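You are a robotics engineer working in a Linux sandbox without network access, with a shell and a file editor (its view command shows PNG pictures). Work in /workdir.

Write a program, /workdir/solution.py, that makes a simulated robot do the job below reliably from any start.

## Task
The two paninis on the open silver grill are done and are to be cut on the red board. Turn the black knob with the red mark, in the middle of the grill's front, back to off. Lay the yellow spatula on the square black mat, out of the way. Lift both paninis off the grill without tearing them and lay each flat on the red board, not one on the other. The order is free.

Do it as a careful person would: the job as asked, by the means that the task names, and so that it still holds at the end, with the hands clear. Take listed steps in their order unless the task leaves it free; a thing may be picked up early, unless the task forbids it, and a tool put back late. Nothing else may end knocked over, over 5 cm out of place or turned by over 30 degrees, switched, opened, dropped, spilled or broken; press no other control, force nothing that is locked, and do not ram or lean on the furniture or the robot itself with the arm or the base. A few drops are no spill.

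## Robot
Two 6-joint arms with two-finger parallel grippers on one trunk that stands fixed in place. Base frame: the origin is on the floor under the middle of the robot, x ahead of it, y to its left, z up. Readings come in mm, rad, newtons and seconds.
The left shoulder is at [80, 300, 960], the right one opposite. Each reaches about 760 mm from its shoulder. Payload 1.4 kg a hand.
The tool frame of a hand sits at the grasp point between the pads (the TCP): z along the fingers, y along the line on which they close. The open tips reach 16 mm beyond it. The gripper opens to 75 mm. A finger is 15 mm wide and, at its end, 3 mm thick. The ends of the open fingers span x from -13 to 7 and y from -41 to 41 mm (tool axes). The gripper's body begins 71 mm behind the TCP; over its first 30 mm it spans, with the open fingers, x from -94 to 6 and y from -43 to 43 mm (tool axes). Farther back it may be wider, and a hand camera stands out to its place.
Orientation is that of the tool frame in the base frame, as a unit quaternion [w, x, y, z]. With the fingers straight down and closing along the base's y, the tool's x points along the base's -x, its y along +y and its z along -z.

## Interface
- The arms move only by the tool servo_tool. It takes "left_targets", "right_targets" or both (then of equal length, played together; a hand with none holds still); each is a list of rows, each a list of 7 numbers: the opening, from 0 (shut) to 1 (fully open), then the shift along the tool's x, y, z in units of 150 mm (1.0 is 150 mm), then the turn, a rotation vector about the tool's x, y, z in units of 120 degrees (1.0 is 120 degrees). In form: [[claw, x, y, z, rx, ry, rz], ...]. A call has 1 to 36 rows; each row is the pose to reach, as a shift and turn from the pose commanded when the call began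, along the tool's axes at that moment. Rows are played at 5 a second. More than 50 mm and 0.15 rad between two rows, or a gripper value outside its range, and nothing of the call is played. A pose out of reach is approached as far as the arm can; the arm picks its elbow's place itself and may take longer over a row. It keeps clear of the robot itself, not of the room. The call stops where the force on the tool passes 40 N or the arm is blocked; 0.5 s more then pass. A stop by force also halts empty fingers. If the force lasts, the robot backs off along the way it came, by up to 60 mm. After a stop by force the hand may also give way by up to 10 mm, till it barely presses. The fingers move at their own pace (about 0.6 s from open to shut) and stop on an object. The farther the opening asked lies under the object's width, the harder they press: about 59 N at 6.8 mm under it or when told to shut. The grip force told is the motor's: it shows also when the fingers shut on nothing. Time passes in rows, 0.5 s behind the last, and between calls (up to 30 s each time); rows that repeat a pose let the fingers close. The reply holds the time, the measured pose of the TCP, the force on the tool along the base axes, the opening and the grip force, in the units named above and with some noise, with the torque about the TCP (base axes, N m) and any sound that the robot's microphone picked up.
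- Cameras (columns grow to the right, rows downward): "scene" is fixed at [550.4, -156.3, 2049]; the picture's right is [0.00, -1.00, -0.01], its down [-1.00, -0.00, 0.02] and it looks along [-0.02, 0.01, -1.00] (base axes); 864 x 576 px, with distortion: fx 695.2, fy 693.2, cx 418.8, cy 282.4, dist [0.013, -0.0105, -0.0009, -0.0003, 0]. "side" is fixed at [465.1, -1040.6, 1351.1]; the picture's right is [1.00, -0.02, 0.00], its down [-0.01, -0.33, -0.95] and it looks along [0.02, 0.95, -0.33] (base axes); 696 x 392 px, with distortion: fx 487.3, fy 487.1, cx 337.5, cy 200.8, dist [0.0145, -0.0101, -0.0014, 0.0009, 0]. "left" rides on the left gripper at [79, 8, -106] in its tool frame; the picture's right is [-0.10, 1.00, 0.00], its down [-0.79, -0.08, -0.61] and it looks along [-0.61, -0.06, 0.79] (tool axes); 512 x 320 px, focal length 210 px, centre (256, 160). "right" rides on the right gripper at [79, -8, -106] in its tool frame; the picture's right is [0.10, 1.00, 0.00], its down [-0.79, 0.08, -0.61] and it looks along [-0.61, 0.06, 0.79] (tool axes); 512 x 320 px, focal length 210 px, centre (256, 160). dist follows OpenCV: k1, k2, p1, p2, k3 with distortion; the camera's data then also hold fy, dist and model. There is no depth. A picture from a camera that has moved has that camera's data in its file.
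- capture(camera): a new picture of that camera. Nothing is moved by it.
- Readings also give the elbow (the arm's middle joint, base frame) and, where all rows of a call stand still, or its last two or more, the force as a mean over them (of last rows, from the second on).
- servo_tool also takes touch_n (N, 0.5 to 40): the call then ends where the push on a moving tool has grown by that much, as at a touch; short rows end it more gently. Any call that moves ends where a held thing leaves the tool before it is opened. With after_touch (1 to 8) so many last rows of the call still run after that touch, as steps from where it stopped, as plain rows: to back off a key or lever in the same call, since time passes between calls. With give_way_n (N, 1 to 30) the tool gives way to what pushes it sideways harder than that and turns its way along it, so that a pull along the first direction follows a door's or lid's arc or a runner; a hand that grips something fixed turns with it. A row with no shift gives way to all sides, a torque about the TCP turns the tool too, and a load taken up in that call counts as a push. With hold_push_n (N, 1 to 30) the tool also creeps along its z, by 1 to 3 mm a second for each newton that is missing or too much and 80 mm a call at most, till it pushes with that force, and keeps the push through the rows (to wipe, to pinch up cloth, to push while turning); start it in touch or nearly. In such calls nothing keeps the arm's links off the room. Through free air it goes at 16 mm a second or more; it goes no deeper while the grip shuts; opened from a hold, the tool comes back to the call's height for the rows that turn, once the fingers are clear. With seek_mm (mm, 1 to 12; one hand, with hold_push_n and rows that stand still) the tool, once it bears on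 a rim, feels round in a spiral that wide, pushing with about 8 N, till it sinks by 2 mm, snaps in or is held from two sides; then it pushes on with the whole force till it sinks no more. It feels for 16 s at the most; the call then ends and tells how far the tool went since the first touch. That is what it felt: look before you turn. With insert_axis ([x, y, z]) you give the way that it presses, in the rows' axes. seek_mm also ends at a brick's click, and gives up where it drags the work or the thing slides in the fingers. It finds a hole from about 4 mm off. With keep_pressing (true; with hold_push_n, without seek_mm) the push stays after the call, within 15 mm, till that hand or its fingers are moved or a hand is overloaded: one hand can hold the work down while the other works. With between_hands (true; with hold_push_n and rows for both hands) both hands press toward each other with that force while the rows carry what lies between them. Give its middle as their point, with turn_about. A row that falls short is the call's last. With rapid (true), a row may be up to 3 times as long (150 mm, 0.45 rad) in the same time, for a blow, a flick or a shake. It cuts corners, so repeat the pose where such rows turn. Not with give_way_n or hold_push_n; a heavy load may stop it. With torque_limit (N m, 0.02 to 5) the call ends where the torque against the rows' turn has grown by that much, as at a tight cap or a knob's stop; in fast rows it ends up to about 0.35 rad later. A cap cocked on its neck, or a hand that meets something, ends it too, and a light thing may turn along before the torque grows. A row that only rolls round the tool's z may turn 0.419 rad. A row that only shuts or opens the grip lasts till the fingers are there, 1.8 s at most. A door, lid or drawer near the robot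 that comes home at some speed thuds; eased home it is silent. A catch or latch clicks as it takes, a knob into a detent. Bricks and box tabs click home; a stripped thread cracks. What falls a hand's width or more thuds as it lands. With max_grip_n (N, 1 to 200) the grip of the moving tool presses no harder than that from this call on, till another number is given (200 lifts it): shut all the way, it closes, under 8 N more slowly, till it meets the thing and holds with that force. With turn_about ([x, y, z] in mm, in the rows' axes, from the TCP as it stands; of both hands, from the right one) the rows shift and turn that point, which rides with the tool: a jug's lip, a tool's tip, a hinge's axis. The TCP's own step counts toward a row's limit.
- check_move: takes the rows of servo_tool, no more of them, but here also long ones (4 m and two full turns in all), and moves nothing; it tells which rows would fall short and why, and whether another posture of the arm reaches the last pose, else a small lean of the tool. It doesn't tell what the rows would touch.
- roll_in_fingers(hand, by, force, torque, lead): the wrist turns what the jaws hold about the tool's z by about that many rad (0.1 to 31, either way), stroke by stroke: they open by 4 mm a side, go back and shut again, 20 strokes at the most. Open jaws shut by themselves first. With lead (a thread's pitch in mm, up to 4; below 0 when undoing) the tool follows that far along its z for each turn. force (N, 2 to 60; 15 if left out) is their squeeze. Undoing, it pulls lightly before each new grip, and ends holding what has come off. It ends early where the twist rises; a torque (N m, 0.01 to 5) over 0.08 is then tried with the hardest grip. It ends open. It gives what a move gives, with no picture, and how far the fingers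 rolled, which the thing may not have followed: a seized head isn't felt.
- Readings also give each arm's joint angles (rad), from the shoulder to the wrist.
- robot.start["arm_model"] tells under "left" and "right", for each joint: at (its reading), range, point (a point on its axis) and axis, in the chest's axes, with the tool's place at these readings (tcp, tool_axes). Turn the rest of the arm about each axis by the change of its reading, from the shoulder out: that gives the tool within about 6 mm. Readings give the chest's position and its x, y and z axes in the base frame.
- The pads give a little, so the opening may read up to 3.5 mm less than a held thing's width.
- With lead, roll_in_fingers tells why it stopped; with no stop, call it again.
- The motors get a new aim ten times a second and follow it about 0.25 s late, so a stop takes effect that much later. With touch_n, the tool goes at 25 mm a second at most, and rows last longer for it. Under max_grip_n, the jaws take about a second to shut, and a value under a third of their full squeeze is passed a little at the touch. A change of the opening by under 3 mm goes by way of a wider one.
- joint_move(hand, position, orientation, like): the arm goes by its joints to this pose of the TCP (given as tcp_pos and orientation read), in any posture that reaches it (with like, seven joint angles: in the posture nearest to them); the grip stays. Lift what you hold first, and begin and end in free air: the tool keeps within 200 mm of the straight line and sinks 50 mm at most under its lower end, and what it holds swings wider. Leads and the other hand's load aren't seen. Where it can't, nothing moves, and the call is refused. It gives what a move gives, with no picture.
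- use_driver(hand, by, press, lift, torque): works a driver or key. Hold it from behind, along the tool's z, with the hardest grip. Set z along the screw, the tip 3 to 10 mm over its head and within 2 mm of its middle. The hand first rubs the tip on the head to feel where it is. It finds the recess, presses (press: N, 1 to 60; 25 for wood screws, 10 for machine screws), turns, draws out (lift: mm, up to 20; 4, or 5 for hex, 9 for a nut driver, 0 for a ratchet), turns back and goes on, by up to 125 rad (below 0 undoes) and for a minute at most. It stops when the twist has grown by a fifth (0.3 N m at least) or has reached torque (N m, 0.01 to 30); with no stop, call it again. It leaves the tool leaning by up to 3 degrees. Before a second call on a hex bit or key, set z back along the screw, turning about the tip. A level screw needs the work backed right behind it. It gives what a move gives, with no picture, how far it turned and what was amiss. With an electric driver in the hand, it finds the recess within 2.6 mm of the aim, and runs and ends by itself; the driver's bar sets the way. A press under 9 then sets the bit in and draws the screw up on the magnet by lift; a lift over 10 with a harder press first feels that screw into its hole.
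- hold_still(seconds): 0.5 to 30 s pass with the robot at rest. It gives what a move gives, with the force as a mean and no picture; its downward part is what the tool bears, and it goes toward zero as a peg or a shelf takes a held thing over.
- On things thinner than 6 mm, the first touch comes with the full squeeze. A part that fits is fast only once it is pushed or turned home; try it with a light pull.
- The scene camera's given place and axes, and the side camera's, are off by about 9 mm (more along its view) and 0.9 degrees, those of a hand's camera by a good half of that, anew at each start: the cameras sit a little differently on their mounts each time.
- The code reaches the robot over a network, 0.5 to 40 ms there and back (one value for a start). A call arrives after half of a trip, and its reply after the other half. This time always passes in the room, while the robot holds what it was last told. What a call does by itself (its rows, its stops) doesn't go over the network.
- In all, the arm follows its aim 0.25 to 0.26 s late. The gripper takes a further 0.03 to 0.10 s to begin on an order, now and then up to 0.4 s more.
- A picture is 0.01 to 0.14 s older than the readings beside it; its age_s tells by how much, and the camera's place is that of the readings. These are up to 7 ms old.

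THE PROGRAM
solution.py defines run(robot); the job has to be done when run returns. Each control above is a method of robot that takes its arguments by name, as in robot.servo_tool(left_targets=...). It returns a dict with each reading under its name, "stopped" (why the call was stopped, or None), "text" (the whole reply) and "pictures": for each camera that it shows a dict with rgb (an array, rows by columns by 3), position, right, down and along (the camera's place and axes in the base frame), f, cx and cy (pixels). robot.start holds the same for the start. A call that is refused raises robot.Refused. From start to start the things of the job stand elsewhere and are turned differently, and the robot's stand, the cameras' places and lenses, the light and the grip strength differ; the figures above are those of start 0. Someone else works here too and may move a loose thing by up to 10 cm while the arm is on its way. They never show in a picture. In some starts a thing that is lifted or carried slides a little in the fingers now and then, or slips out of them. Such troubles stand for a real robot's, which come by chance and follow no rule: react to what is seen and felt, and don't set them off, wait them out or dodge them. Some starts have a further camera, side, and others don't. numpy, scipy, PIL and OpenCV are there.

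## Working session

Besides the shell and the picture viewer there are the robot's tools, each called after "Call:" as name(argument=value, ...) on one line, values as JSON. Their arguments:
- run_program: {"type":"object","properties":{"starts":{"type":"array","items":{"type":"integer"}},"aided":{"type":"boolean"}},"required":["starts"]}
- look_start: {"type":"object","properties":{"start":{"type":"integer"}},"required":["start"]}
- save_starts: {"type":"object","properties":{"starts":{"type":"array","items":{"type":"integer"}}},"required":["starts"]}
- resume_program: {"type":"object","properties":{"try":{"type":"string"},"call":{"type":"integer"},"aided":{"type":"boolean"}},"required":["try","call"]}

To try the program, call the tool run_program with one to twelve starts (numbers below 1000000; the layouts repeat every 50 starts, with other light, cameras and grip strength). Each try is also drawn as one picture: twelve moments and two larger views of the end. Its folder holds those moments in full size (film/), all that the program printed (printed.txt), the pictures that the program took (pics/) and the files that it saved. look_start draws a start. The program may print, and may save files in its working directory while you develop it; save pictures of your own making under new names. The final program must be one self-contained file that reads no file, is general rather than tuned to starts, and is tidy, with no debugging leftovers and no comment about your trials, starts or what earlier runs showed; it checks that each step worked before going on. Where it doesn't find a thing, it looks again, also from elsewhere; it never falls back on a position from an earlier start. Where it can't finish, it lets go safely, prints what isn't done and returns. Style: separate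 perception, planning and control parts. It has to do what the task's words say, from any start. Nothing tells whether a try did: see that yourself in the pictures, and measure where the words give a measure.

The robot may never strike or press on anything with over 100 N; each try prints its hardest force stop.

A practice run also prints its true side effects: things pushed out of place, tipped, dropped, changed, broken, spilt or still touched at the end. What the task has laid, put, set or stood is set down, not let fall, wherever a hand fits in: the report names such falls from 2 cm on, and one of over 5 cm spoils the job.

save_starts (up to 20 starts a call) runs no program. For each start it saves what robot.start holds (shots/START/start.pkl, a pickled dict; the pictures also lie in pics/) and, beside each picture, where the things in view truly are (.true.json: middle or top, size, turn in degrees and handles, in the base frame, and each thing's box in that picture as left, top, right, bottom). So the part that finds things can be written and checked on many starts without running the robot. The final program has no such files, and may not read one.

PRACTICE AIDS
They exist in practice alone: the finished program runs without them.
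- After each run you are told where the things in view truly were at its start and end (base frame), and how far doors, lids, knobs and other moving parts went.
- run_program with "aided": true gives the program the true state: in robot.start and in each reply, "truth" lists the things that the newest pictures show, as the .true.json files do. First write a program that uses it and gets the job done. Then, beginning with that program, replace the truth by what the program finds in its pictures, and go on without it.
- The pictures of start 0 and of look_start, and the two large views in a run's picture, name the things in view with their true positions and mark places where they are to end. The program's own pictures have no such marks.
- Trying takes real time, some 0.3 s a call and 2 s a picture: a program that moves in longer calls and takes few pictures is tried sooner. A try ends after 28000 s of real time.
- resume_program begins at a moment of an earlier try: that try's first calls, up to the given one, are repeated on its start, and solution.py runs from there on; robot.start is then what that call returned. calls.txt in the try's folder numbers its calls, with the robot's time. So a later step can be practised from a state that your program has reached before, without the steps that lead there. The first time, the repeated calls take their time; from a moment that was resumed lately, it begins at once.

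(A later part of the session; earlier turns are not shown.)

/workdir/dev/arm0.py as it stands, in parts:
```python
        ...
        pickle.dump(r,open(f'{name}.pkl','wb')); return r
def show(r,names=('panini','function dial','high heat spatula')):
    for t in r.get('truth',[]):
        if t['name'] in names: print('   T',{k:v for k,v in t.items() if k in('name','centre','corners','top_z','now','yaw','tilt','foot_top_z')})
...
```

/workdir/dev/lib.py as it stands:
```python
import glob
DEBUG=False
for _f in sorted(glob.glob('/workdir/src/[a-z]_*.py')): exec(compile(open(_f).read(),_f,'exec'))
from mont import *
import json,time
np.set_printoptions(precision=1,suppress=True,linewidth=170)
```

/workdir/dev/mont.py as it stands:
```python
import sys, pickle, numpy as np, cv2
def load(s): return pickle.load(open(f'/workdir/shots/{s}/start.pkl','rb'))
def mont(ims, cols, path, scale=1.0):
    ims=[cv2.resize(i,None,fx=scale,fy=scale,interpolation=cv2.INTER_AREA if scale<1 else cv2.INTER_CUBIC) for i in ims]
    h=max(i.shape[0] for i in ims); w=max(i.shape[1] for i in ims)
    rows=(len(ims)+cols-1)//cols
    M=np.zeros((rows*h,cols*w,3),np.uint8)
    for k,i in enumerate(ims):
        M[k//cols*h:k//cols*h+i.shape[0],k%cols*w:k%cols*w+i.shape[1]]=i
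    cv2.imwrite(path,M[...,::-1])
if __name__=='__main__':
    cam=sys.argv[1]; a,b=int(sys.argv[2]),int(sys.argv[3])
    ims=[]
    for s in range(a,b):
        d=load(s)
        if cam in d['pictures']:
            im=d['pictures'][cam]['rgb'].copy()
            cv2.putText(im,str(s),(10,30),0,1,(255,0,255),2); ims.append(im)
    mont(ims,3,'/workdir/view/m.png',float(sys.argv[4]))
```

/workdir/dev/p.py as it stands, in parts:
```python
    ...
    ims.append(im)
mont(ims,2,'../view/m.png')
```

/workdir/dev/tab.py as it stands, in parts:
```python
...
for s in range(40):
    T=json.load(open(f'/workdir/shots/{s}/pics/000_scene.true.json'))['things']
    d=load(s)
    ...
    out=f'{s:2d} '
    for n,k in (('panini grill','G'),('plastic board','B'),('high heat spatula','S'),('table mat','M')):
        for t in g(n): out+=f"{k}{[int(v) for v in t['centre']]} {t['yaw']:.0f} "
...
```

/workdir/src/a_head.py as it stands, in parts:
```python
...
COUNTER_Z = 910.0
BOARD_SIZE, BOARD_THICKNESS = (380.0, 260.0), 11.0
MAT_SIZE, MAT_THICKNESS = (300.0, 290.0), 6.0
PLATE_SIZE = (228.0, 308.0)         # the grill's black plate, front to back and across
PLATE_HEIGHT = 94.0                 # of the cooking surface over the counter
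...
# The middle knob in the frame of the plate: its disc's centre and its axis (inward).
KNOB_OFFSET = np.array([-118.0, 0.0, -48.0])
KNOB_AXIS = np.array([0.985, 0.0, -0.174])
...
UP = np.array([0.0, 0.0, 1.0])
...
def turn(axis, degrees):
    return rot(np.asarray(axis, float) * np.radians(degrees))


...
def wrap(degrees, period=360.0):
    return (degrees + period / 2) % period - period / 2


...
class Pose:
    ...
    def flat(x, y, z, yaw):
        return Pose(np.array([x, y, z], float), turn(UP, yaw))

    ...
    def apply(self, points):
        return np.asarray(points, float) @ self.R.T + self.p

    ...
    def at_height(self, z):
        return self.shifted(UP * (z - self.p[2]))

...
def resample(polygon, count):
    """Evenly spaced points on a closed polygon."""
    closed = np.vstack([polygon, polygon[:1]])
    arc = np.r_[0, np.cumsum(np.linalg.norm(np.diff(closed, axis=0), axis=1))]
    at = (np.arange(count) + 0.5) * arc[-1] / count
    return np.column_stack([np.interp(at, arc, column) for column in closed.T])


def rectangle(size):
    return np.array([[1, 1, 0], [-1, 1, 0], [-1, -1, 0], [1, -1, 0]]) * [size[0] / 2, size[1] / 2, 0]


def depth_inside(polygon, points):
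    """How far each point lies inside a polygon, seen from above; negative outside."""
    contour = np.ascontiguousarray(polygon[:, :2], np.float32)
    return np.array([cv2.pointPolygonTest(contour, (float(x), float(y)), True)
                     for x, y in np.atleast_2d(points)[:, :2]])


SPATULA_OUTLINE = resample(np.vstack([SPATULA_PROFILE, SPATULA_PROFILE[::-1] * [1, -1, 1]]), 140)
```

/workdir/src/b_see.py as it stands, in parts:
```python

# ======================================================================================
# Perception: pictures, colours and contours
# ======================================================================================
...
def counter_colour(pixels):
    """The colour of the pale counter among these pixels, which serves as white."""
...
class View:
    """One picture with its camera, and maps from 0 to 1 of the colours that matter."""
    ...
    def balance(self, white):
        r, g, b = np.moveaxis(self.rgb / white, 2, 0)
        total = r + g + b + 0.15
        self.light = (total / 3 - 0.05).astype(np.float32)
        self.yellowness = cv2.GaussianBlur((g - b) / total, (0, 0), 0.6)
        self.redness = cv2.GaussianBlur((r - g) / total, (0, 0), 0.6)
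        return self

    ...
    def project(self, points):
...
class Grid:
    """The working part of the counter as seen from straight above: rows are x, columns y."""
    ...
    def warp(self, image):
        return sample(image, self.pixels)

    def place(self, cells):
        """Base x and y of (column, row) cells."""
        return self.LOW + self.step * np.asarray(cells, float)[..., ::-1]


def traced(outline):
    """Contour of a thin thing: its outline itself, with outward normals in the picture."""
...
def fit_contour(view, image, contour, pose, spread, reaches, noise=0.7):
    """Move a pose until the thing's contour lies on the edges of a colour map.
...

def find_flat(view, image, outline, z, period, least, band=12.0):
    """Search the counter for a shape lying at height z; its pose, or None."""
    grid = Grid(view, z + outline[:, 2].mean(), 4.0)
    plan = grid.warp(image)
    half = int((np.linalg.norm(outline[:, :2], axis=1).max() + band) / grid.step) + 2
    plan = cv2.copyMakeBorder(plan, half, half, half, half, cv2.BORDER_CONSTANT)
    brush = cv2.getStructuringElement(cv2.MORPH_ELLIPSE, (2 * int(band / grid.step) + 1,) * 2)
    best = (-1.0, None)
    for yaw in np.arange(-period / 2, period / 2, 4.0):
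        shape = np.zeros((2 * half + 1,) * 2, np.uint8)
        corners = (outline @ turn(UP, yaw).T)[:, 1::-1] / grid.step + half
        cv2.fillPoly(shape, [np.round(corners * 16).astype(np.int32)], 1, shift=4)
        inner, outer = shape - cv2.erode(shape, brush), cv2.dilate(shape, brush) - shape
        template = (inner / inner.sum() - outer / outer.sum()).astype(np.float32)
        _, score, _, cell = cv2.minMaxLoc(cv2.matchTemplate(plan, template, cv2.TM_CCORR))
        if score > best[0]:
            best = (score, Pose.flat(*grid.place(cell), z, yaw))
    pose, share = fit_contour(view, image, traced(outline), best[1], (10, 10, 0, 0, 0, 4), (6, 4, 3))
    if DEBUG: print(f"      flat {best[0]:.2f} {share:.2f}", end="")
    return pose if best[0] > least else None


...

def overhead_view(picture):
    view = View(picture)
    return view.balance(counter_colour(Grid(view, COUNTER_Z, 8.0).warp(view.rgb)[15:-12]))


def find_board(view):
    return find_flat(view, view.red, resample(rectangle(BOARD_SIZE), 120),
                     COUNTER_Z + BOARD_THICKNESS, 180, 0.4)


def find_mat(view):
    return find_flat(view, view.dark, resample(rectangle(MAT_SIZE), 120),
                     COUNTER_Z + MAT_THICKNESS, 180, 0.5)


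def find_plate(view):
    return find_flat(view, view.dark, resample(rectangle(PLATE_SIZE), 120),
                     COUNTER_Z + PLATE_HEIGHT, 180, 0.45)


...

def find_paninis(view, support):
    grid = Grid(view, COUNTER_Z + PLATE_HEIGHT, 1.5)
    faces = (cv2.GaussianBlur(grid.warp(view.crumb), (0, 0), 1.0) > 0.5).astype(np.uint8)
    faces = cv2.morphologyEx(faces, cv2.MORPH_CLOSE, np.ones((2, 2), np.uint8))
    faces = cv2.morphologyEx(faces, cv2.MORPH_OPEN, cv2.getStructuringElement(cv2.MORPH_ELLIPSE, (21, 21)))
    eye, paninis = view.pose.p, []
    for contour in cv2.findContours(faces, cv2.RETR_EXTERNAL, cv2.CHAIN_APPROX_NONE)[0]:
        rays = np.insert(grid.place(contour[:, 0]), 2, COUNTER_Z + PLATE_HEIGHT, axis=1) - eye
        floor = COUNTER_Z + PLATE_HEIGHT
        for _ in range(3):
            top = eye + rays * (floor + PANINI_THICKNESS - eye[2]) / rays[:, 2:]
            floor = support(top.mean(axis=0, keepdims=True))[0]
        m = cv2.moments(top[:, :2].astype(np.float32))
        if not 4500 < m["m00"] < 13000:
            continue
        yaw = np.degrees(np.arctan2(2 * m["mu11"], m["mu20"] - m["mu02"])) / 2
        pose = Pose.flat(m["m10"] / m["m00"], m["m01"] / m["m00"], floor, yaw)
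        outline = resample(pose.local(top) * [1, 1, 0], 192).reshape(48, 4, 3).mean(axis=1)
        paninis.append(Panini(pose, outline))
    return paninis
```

```bash
cd /workdir/dev; sed -i 's/PLATE_SIZE = (228.0, 308.0)/PLATE_SIZE = (240.0, 314.0)/' ../src/a_head.py; sed -i 's/180, 0.5)/180, 0.25)/; s/180, 0.45)/180, 0.25)/' ../src/b_see.py; sed -i 's/if DEBUG: print(f"      flat {best\[0\]:.2f} {share:.2f}", end="")/if DEBUG: print(f" [{best[0]:.2f} {share:.2f}]", end="")/' ../src/b_see.py; sed -i '/if s==0: DEBUG=False/d; s/print(f"\\n{s} S/print(f" {s} S/; s/,end=.."*.)$/)/' t1.py; python3 t1.py | sed -E 's/  +/ /g; s/\[ /[/g'
```

```text
 [0.59 0.72] [0.55 0.98] [0.36 0.88] [0.74 1.00] 0 S[24.3 -7. ] -1 B[22.8 -4.4] -1 M[29.7 -9.7] -1 G[23.2 -2.3] -1 P[18.3 -1.6] -36 [131.8 81.3] P[17.8 -1.2] -55 [138.3 78.6] 0.5s [0.73 0.89] [0.47 0.91] [0.46 0.78] [0.79 1.00] 1 S[-5.4 3.8] 1 B[-5.9 2.8] 1 M[-11.6 4.4] 1 G[5.7 -0.1] 1 P[-0.3 2.1] -33 [135.3 83.3] P[3. -0.3] -53 [139. 81.2] 0.5s [0.62 0.87] [0.44 0.99] [0.44 0.89] [0.75 1.00] 2 S[-4.9 -6.3] 1 B[-5.8 -4.9] 1 M[-9.8 -8.8] 0 G[2.7 -5.2] 1 P[-1.4 -0.6] -34 [135.4 83.8] P[2.2 -2.2] -54 [138.7 80.8] 0.5s [0.63 0.85] [0.51 0.99] [0.42 0.80] [0.70 1.00] 3 S[-8.6 -2.7] -1 B[-8.5 -2.3] -0 M[-4.9 -4.4] -1 G[-7.3 -3.5] -1 P[-10.3 0.1] -35 [131.3 81.5] P[-10. -0.5] -55 [137.3 79.2] 0.5s [0.62 0.86] [0.48 1.00] [0.40 0.84] [0.71 1.00] 4 S[-20.1 8.9] 0 B[-20.6 9.6] 0 M[-21.9 8.8] -0 G[-13.3 7.8] 0 P[-17.7 11.8] -35 [132. 83.3] P[-16.1 11. ] -54 [139.9 80.5] 0.5s [0.64 0.86] [0.43 1.00] [0.43 0.90] [0.74 1.00] 5 S[0.8 -2.5] -0 B[1.3 -2. ] 0 M[1.3 -3.7] -0 G[7.9 -4.8] 0 P[0.5 0.2] -36 [132.4 84.3] P[1.3 -1.4] -54 [142.1 81. ] 0.5s [0.68 0.88] [0.54 1.00] [0.41 0.82] [0.77 1.00] 6 S[-23.4 -17. ] -1 B[-23.9 -16.9] -0 M[-21.5 -17.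 ] -1 G[-17.2 -18.7] -0 P[-21.7 -16.8] -35 [130.9 81.5] P[-21. -19.] -55 [136.5 80.3] 0.5s [0.62 0.84] [0.53 1.00] [0.45 0.88] [0.74 1.00] 7 S[8.8 -1.3] 0 B[8.1 -0.6] 0 M[7.9 -2.5] 0 G[11.9 -2. ] -0 P[9. 2.] -35 [136.1 83.4] P[10.9 0.8] -54 [139.3 80. ] 0.5s [0.65 0.89] [0.51 0.97] [0.42 0.91] [0.73 1.00] 8 S[22.6 9.4] -0 B[22.8 10.3] 0 M[23.3 15.2] 1 G[28.4 6.8] -0 P[21.5 8.9] -37 [137.7 84.5] P[24.2 6.1] -54 [143.8 80.5] 0.5s [0.68 0.88] [0.52 1.00] [0.41 0.87] [0.76 1.00] 9 S[-1.2 7.6] -1 B[-1.2 7.8] -1 M[2.1 8.8] -1 G[-0.3 5.2] -1 P[-4.6 7.6] -35 [132.5 82.9] P[-4.7 6.6] -55 [138.4 80.4] 0.5s [0.63 0.85] [0.42 0.93] [0.38 0.84] [0.71 1.00] 10 S[2.4 8.8] 0 B[2.5 10.5] 0 M[0.5 9.2] 1 G[10.5 11.2] 0 P[4.3 13.5] -36 [129.9 82.6] P[6.4 13.8] -54 [137.6 78.8] 0.5s [0.55 0.83] [0.40 0.71] [0.39 0.87] [0.68 1.00] 11 S[4.2 -20.8] -0 B[5.2 -17.7] -1 M[0.4 -22.2] -1 G[2.9 -13.8] -0 P[1.1 -12.9] -36 [133.8 83.5] P[2.6 -13.7] -56 [138.8 80.7] 0.5s [0.61 0.85] [0.50 1.00] [0.42 0.93] [0.74 1.00] 12 S[13.4 -1. ] 1 B[13.6 0.1] 1 M[8.1 -3.3] 1 G[24.3 -1.4] 1 P[17. 3.9] -34 [133.1 83.9] P[20.2 3.6] -53 [141.6 80.3] 0.4s [0.62 0.87] [0.45 1.00] [0.42 0.88] [0.75 1.00] 13 S[2.2 -5.3] -0 B[2.6 -4.9] -0 M[4.2 -4.4] 0 G[7.8 -7.6] -0 P[2.2 -3.4] -35 [132.1 86.1] P[1.9 -4. ] -54 [140.4 81.7] 0.5s [0.61 0.86] [0.37 0.63] [0.38 0.83] [0.74 1.00] 14 S[18.9 -0.2] -0 B[20. 1.6] 0 M[8.2 -4.9] 0 G[26.5 2.2] 0 P[18.5 3.9] -37 [132.6 82.2] P[20.7 2.2] -55 [141.1 78.6] 0.4s [0.60 0.85] [0.43 0.97] [0.41 0.88] [0.76 1.00] 15 S[-0.4 -22.5] -1 B[-0.5 -21.1] 0 M[0.9 -27.1] -0 G[6.1 -25.1] -0 P[-0.4 -18. ] -35 [130.5 82.8] P[0.9 -19.8] -55 [141.1 79.8] 0.4s [0.57 0.84] [0.37 0.94] [0.45 0.93] [0.70 1.00] 16 S[-6.3 -24.3] 0 B[-7.4 -22.4] 1 M[-7.8 -31.3] 0 G[3.6 -22.5] 1 P[-3.5 -16. ] -36 [133.5 85.8] P[-1.3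 -17.6] -54 [142.6 81.5] 0.5s [0.66 0.89] [0.52 1.00] [0.43 0.89] [0.73 1.00] 17 S[-8.1 -13.1] -1 B[-8.3 -13. ] -1 M[-5. -12.9] -1 G[-4.7 -16.3] -1 P[-9.2 -12.4] -36 [132.5 85.1] P[-9.7 -14.5] -54 [142.2 81.9] 0.5s [0.44 0.65] [0.41 0.07] [0.28 0.20] [0.72 0.99] 18 S[0.9 9.6] 1 B[5.5 15.9] 1 M[269.8 -992.1] -28 G[144.6 -222.3] 6 P[14.2 -34.5] -37 [146. 89.8] P[18.8 -45.6] -53 [153.4 86.5] 0.5s [0.66 0.91] [0.49 0.98] [0.42 0.94] [0.74 1.00] 19 S[-22.6 -3. ] -0 B[-23.3 -2.2] -0 M[-20.8 -0.4] -1 G[-17.3 -9.8] -0 P[-23.2 -0.9] -40 [139.3 86.1] P[-21.1 -6.2] -55 [145.5 82.1] 0.5s [0.63 0.87] [0.44 0.96] [0.44 0.89] [0.70 1.00] 20 S[-14.8 -15.6] 0 B[-15.2 -14.9] 0 M[-17.6 -18. ] 0 G[-4.9 -16.7] 1 P[-11. -10.7] -35 [131.7 84.7] P[-9.5 -12.2] -53 [141.5 80.5] 0.5s [0.46 0.68] [0.38 0.67] [0.36 0.88] [0.69 1.00] 21 S[-2.9 -3.1] -0 B[-6.6 0.5] -0 M[6.1 -9.5] 0 G[-2.2 4. ] 0 P[-4.5 6. ] -35 [130.3 82. ] P[-3. 6.2] -56 [136.9 80.2] 0.5s [0.75 0.88] [0.30 0.78] [0.41 0.73] [0.84 1.00] 22 S[-2.6 1.9] -2 B[-1.6 2.3] -1 M[4.5 2.4] -1 G[-1. -0.8] -1 P[-7.4 -1.1] -36 [132.1 82.2] P[-8.5 -3.1] -56 [139.7 80.3] 0.4s [0.58 0.84] [0.46 0.97] [0.37 0.85] [0.72 1.00] 23 S[-4.7 4.2] 0 B[-6.6 5.9] 1 M[-6.8 2.1] 0 G[2.9 9.1] 0 P[-2.6 12.4] -37 [132.2 82.5] P[-0. 11.8] -54 [139. 79.] 0.4s [0.72 0.89] [0.41 0.82] [0.44 0.90] [0.78 1.00] 24 S[2.4 -6.4] 0 B[2.3 -6. ] 1 M[-0.8 -4.8] 1 G[11.3 -15.3] 0 P[6.4 -8.6] -34 [132.4 82.1] P[9.6 -11.3] -55 [137.3 80.7] 0.4s [0.55 0.83] [0.46 0.98] [0.41 0.86] [0.70 1.00] 25 S[-14.4 -0.7] 0 B[-15.2 1.3] -0 M[-13.5 -2.7] 0 G[-13.2 3.6] -0 P[-13.8 4.3] -35 [128.2 81.7] P[-12.7 4.7] -56 [133.6 79.5] 0.5s [0.54 0.84] [0.44 1.00] [0.41 0.07] [0.70 1.00] 26 S[17.2 5.6] -0 B[17.7 7. ] -0 M[20.6 1.7] 0 G[216.4 -144.8] -89 P[34.1 -12.9] -34 [147.3 91. ] P[36. -25.5] -55 [148.6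 87.5] 0.4s [0.48 0.62] [0.42 0.67] [0.38 0.76] [0.69 0.98] 27 S[2.6 -17.4] -0 B[5.7 -13.7] -0 M[3.7 -24.9] 1 G[3.2 -13.2] 0 P[2.5 -8.8] -35 [128. 80.5] P[3.6 -8.1] -56 [133.9 80. ] 0.5s [0.70 0.89] [0.48 1.00] [0.45 0.72] [0.73 1.00] 28 S[20.1 -14.6] 0 B[20.5 -14.7] 0 M[16.9 -13.8] 0 G[30.5 -23. ] 1 P[22.4 -14. ] -36 [135.2 83.4] P[25. -17.6] -54 [142.1 80.6] 0.5s [0.49 0.82] [0.38 0.84] [0.37 0.19] [0.68 1.00] 29 S[-4.1 -9.1] -0 B[-5.2 -6.2] -0 M[-2.1 -12.2] 0 G[211.5 -144.6] -90 P[8.5 -40.9] -36 [146. 90.9] P[9.5 -52.8] -55 [153.2 86.7] 0.5s [0.67 0.52] [0.24 0.57] [0.40 0.78] [0.80 0.97]Traceback (most recent call last):
  File "/workdir/dev/t1.py", line 11, in <module>
    print(f" {s} S{(S.p-sp)[:2]} {S.yaw-90:.0f} B{(B.p-sp)[:2]} {B.yaw:.0f} M{(M.p-m['centre'])[:2]} {wrap(M.yaw-m['yaw'],90):.0f} G{(G.apply(KNOB_OFFSET)-pv)[:2]} {G.yaw:.0f}",*[f"P{(p.pose.p-c)[:2]} {p.pose.yaw:.0f} {np.ptp(p.outline,axis=0)[:2]}" for p,c in zip(P,TP)],f"{time.time()-t0:.1f}s",end='')
                                                                               ^^^
AttributeError: 'NoneType' object has no attribute 'p'
```

```bash
cd /workdir/dev; python3 - <<'E'
p='../src/b_see.py'; s=open(p).read()
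a=s.index('def find_flat'); b=s.index('# ======================================================================================\n# Perception: the overhead')
s=s[:a]+'''def find_flat(view, image, outline, z, period, band, height_spread=0.0):
    """Search the counter for a shape lying at height z; its pose, or None."""
    grid = Grid(view, z + outline[:, 2].mean(), 4.0)
    half = int((np.linalg.norm(outline[:, :2], axis=1).max() + band) / grid.step) + 2
    plan = cv2.copyMakeBorder(grid.warp(image), half, half, half, half, cv2.BORDER_REPLICATE)
    brush = cv2.getStructuringElement(cv2.MORPH_ELLIPSE, (2 * int(band / grid.step) + 1,) * 2)
    peaks = []
    for yaw in np.arange(-period / 2, period / 2, 3.0):
        shape = np.zeros((2 * half + 1,) * 2, np.uint8)
        corners = (outline @ turn(UP, yaw).T)[:, 1::-1] / grid.step + half
        cv2.fillPoly(shape, [np.round(corners * 16).astype(np.int32)], 1, shift=4)
        inner, outer = shape - cv2.erode(shape, brush), cv2.dilate(shape, brush) - shape
        template = (inner / inner.sum() - outer / outer.sum()).astype(np.float32)
        _, score, _, cell = cv2.minMaxLoc(cv2.matchTemplate(plan, template, cv2.TM_CCORR))
        peaks.append((score, Pose.flat(*grid.place(cell), z, yaw)))
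    fits = [(*fit_contour(view, image, traced(outline), pose, (10, 10, height_spread, 0, 0, 4), (8, 5, 3)), score)
            for score, pose in sorted(peaks, key=lambda peak: -peak[0])[:12]]
    pose, share, score = max(fits, key=lambda fit: fit[1] + fit[2])
    if DEBUG: print(f" [{score:.2f} {share:.2f}]", end="")
    return pose if share > 0.5 and score > 0.2 else None


'''+s[b:]
a=s.index('def overhead_view'); b=s.index('def find_paninis')
s=s[:a]+'''def overhead_view(picture, advance=0.0):
    """advance: how much farther along its view the camera truly sits."""
    view = View(picture, (0.0, 0.0, advance))
    return view.balance(counter_colour(Grid(view, COUNTER_Z, 8.0).warp(view.rgb)[15:-12]))


def overhead_advance(view):
    """The camera's error along its view, from the size at which it shows the board."""
    board = find_board(view, height_spread=25.0)
    return 0.0 if board is None else float((board.p[2] - BOARD_Z) / -view.pose.R[2, 2])


def find_board(view, height_spread=0.0):
    return find_flat(view, view.red, resample(rectangle(BOARD_SIZE), 120), BOARD_Z, 180, 28, height_spread)


def find_mat(view):
    return find_flat(view, view.dark, resample(rectangle(MAT_SIZE), 120), MAT_Z, 180, 28)


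def find_plate(view):
    return find_flat(view, view.dark, resample(rectangle(PLATE_SIZE), 120), PLATE_Z, 180, 24)


def find_spatula(view, support):
    """support(points) gives the height of what lies under those points."""
    pose = find_flat(view, view.yellow, SPATULA_OUTLINE, MAT_Z, 360, 12)
    return pose and pose.at_height(support(pose.apply([[85, 0, 0], [-125, 0, 0]])).mean())


'''+s[b:]
s=s.replace('COUNTER_Z + PLATE_HEIGHT','PLATE_Z')
open(p,'w').write(s)
p='../src/a_head.py'; s=open(p).read()
a=s.index('BOARD_SIZE'); b=s.index('PANINI_THICKNESS')
s=s[:a]+'''BOARD_SIZE, BOARD_Z = (379.0, 259.0), COUNTER_Z + 11
MAT_SIZE, MAT_Z = (301.0, 291.0), COUNTER_Z + 6
PLATE_SIZE, PLATE_Z = (240.0, 314.0), COUNTER_Z + 94       # the grill's black cooking plate
'''+s[b:]
s=s.replace('[-118.0, 0.0, -48.0]','[-123.0, 2.0, -48.0]')
open(p,'w').write(s)
E
cat > t1.py <<'E'
exec(open('lib.py').read())
import io,contextlib
ims=[];rows=[];sc=[]
for s in range(40):
    d=load(s); T=json.load(open(f'/workdir/shots/{s}/pics/000_scene.true.json'))['things']
    g=lambda n:[t for t in T if t['name']==n and 'centre' in t]
    DEBUG=False; v=overhead_view(d['pictures']['scene']); adv=overhead_advance(v); v=overhead_view(d['pictures']['scene'],adv)
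    DEBUG=True; f=io.StringIO()
    with contextlib.redirect_stdout(f):
        B,M,G=find_board(v),find_mat(v),find_plate(v)
        if not(B and M and G): print(s,'MISSING',f.getvalue(),file=sys.stderr); continue
        def sup(P): return np.where(depth_inside(G.apply(rectangle(PLATE_SIZE)),P)>0,1004.,np.where(depth_inside(B.apply(rectangle(BOARD_SIZE)),P)>0,921.,910.))
        S=find_spatula(v,sup); P=sorted(find_paninis(v,sup),key=lambda p:-p.pose.p[1])
    sc.append([float(x) for x in f.getvalue().replace('[','').replace(']','').split()])
    sp=np.array(g('high heat spatula')[0]['centre']); m=g('table mat')[0]; pv=np.array(g('function dial')[0]['pivot']); TP=sorted([t['centre'] for t in g('panini')],key=lambda c:-c[1])
    e=(S.p-sp)[:2]
    rows.append(np.r_[s,adv,e,S.yaw-90,(B.p-sp)[:2]-e,B.yaw,(M.p-m['centre'])[:2]-e,wrap(M.yaw-m['yaw'],90),(G.apply(KNOB_OFFSET)-pv)[:2]-e,G.yaw,*[np.r_[(p.pose.p-c)[:2]-e,p.pose.yaw,np.ptp(p.outline,axis=0)[:2]] for p,c in zip(P,TP)]])
    im=cv2.resize(v.rgb,None,fx=2,fy=2,interpolation=cv2.INTER_CUBIC)
    for o in [G.apply(rectangle(PLATE_SIZE)),S.apply(SPATULA_OUTLINE),M.apply(rectangle(MAT_SIZE))]+[p.footprint+[0,0,40] for p in P]:
        cv2.polylines(im,[np.round((v.project(o)+.25)*2).astype(np.int32)],True,(0,255,0),1)
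    c=(v.project(G.p+[-30,90,0])*2).astype(int); im=cv2.copyMakeBorder(im,300,300,300,300,0); ims.append(im[c[1]+90:c[1]+510,c[0]+90:c[0]+510])
rows=np.array(rows); print('s adv Sx Sy Syaw | B | M | G | P1 | P2'); 
for f in (np.mean,np.std,np.min,np.max): print(f(rows,0))
np.set_printoptions(precision=2); print(np.min(sc,0),np.mean(sc,0))
mont([ims[k] for k in (0,8,11,18,19,26,29,34)],4,'../view/m.png')
E
python3 t1.py
```

```text
s adv Sx Sy Syaw | B | M | G | P1 | P2
[ 19.5  -2.6   0.4  -4.7  -0.1  -0.1   1.    0.    0.2  -0.4  -0.    0.5   1.    0.1   0.1   2.9 -35.7 133.5  83.5   1.8   1.1 -54.5 140.6  80.4]
[11.5 10.9 12.9 10.1  0.5  0.7  0.7  0.5  3.1  1.5  0.7  3.4  2.5  0.5  2.6  1.3  1.2  2.4  1.5  3.5  1.3  0.8  2.5  0.7]
[  0.  -27.5 -23.7 -23.7  -1.5  -1.8  -0.   -1.1  -6.   -4.   -1.7  -5.2  -4.5  -1.1  -5.4   0.6 -39.6 128.6  80.7  -6.1  -1.5 -56.4 134.7  79.1]
[ 39.   30.4  24.8  22.5   0.8   1.3   2.9   1.1   7.1   3.6   1.4   8.1   6.2   1.2   5.    6.4 -33.7 139.2  88.1   8.8   4.3 -53.  147.7  82. ]
[0.8  0.85 0.29 0.74 0.45 0.78 0.73 1.  ] [0.83 0.88 0.56 0.93 0.54 0.88 0.78 1.  ]
```

View /workdir/view/m.png

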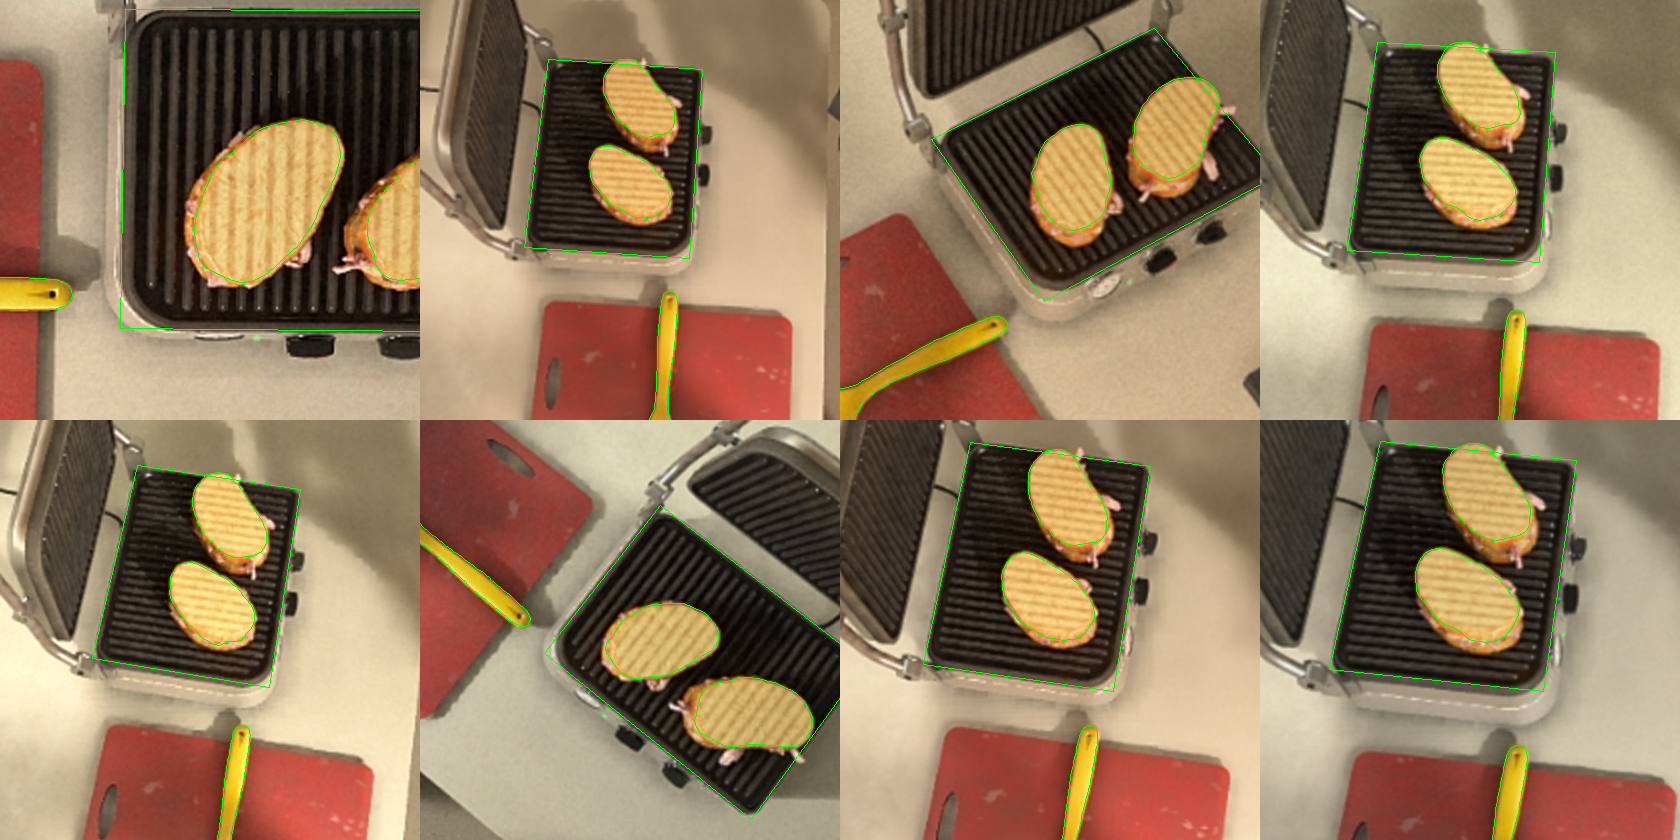

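```bash
cd /workdir && ls . src dev runs && cat src/a_head.py
```

```text
.:
dev
pics
runs
shots
solution.py
src
start0
view

dev:
arm0.py
e1.py
e2.py
e3.py
e4.py
geo.py
kin.py
lib.py
mk.sh
mont.py
p.py
r.py
t1.py
tab.py
v.py
z.py

runs:
003_start0
004_start0
005_start0
006_start0

src:
a_head.py
b_see.py
"""Turn the grill off, lay the spatula on the mat and both paninis on the board.

The overhead camera gives a rough map of the counter.  Before each grasp the hand's
own camera measures the thing against the fingers, and after each step a new picture
tells whether it worked.  Lengths are in mm, in the robot's base frame.
"""
import itertools
from dataclasses import dataclass, field, replace

import cv2
import numpy as np
from scipy.spatial.transform import Rotation

# ======================================================================================
# Sizes of the room, the things and the hand
# ======================================================================================

COUNTER_Z = 910.0
BOARD_SIZE, BOARD_Z = (379.0, 259.0), COUNTER_Z + 11
MAT_SIZE, MAT_Z = (301.0, 291.0), COUNTER_Z + 6
PLATE_SIZE, PLATE_Z = (240.0, 314.0), COUNTER_Z + 94       # the grill's black cooking plate
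PANINI_THICKNESS = 40.0

# The middle knob in the frame of the plate: its disc's centre and its axis (inward).
KNOB_OFFSET = np.array([-123.0, 2.0, -48.0])
KNOB_AXIS = np.array([0.985, 0.0, -0.174])
KNOB_RADIUS = 18.5

# The spatula as it lies: place along it (blade positive), half width, height.
SPATULA_PROFILE = np.array([
    [-155, 3, 4], [-150, 9, 5], [-140, 12, 7], [-110, 13, 13], [-70, 13, 21],
    [-30, 10.5, 28], [0, 9, 31], [20, 9, 29], [36, 10.5, 22], [50, 17, 15],
    [62, 28, 9], [72, 35, 5], [110, 37, 4], [150, 35, 6], [155, 31, 6]], float)

MAX_OPENING = 75.0


# ======================================================================================
# Geometry
# ======================================================================================

UP = np.array([0.0, 0.0, 1.0])


def rot(vector):
    return Rotation.from_rotvec(vector).as_matrix()


def rotvec(matrix):
    return Rotation.from_matrix(matrix).as_rotvec()


def turn(axis, degrees):
    return rot(np.asarray(axis, float) * np.radians(degrees))


def unit(vector):
    return vector / np.linalg.norm(vector, axis=-1, keepdims=True)


def wrap(degrees, period=360.0):
    return (degrees + period / 2) % period - period / 2


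@dataclass(frozen=True)
class Pose:
    p: np.ndarray
    R: np.ndarray

    @staticmethod
    def flat(x, y, z, yaw):
        return Pose(np.array([x, y, z], float), turn(UP, yaw))

    @property
    def yaw(self):
        return float(np.degrees(np.arctan2(self.R[1, 0], self.R[0, 0])))

    def apply(self, points):
        return np.asarray(points, float) @ self.R.T + self.p

    def local(self, points):
        return (np.asarray(points, float) - self.p) @ self.R

    def __matmul__(self, other):
        return Pose(self.apply(other.p), self.R @ other.R)

    def inverse(self):
        return Pose(-self.R.T @ self.p, self.R.T)

    def shifted(self, shift):
        return Pose(self.p + shift, self.R)

    def at_height(self, z):
        return self.shifted(UP * (z - self.p[2]))

    def toward(self, other, share):
        return Pose(self.p + share * (other.p - self.p),
                    rot(share * rotvec(other.R @ self.R.T)) @ self.R)

    def gap(self, other):
        """Distance in mm and angle in degrees to another pose."""
        return (float(np.linalg.norm(other.p - self.p)),
                float(np.degrees(np.linalg.norm(rotvec(other.R @ self.R.T)))))


def hand_axes(heading, tilt, lean=0.0):
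    """Fingers down, tilted toward a heading and leant to its left; they close across it."""
    return (turn(UP, heading) @ turn([1, 0, 0], lean) @ turn([0, -1, 0], tilt)
            @ np.diag([-1.0, 1.0, -1.0]))


def resample(polygon, count):
    """Evenly spaced points on a closed polygon."""
    closed = np.vstack([polygon, polygon[:1]])
    arc = np.r_[0, np.cumsum(np.linalg.norm(np.diff(closed, axis=0), axis=1))]
    at = (np.arange(count) + 0.5) * arc[-1] / count
    return np.column_stack([np.interp(at, arc, column) for column in closed.T])


def rectangle(size):
    return np.array([[1, 1, 0], [-1, 1, 0], [-1, -1, 0], [1, -1, 0]]) * [size[0] / 2, size[1] / 2, 0]


def depth_inside(polygon, points):
    """How far each point lies inside a polygon, seen from above; negative outside."""
    contour = np.ascontiguousarray(polygon[:, :2], np.float32)
    return np.array([cv2.pointPolygonTest(contour, (float(x), float(y)), True)
                     for x, y in np.atleast_2d(points)[:, :2]])


SPATULA_OUTLINE = resample(np.vstack([SPATULA_PROFILE, SPATULA_PROFILE[::-1] * [1, -1, 1]]), 140)
```

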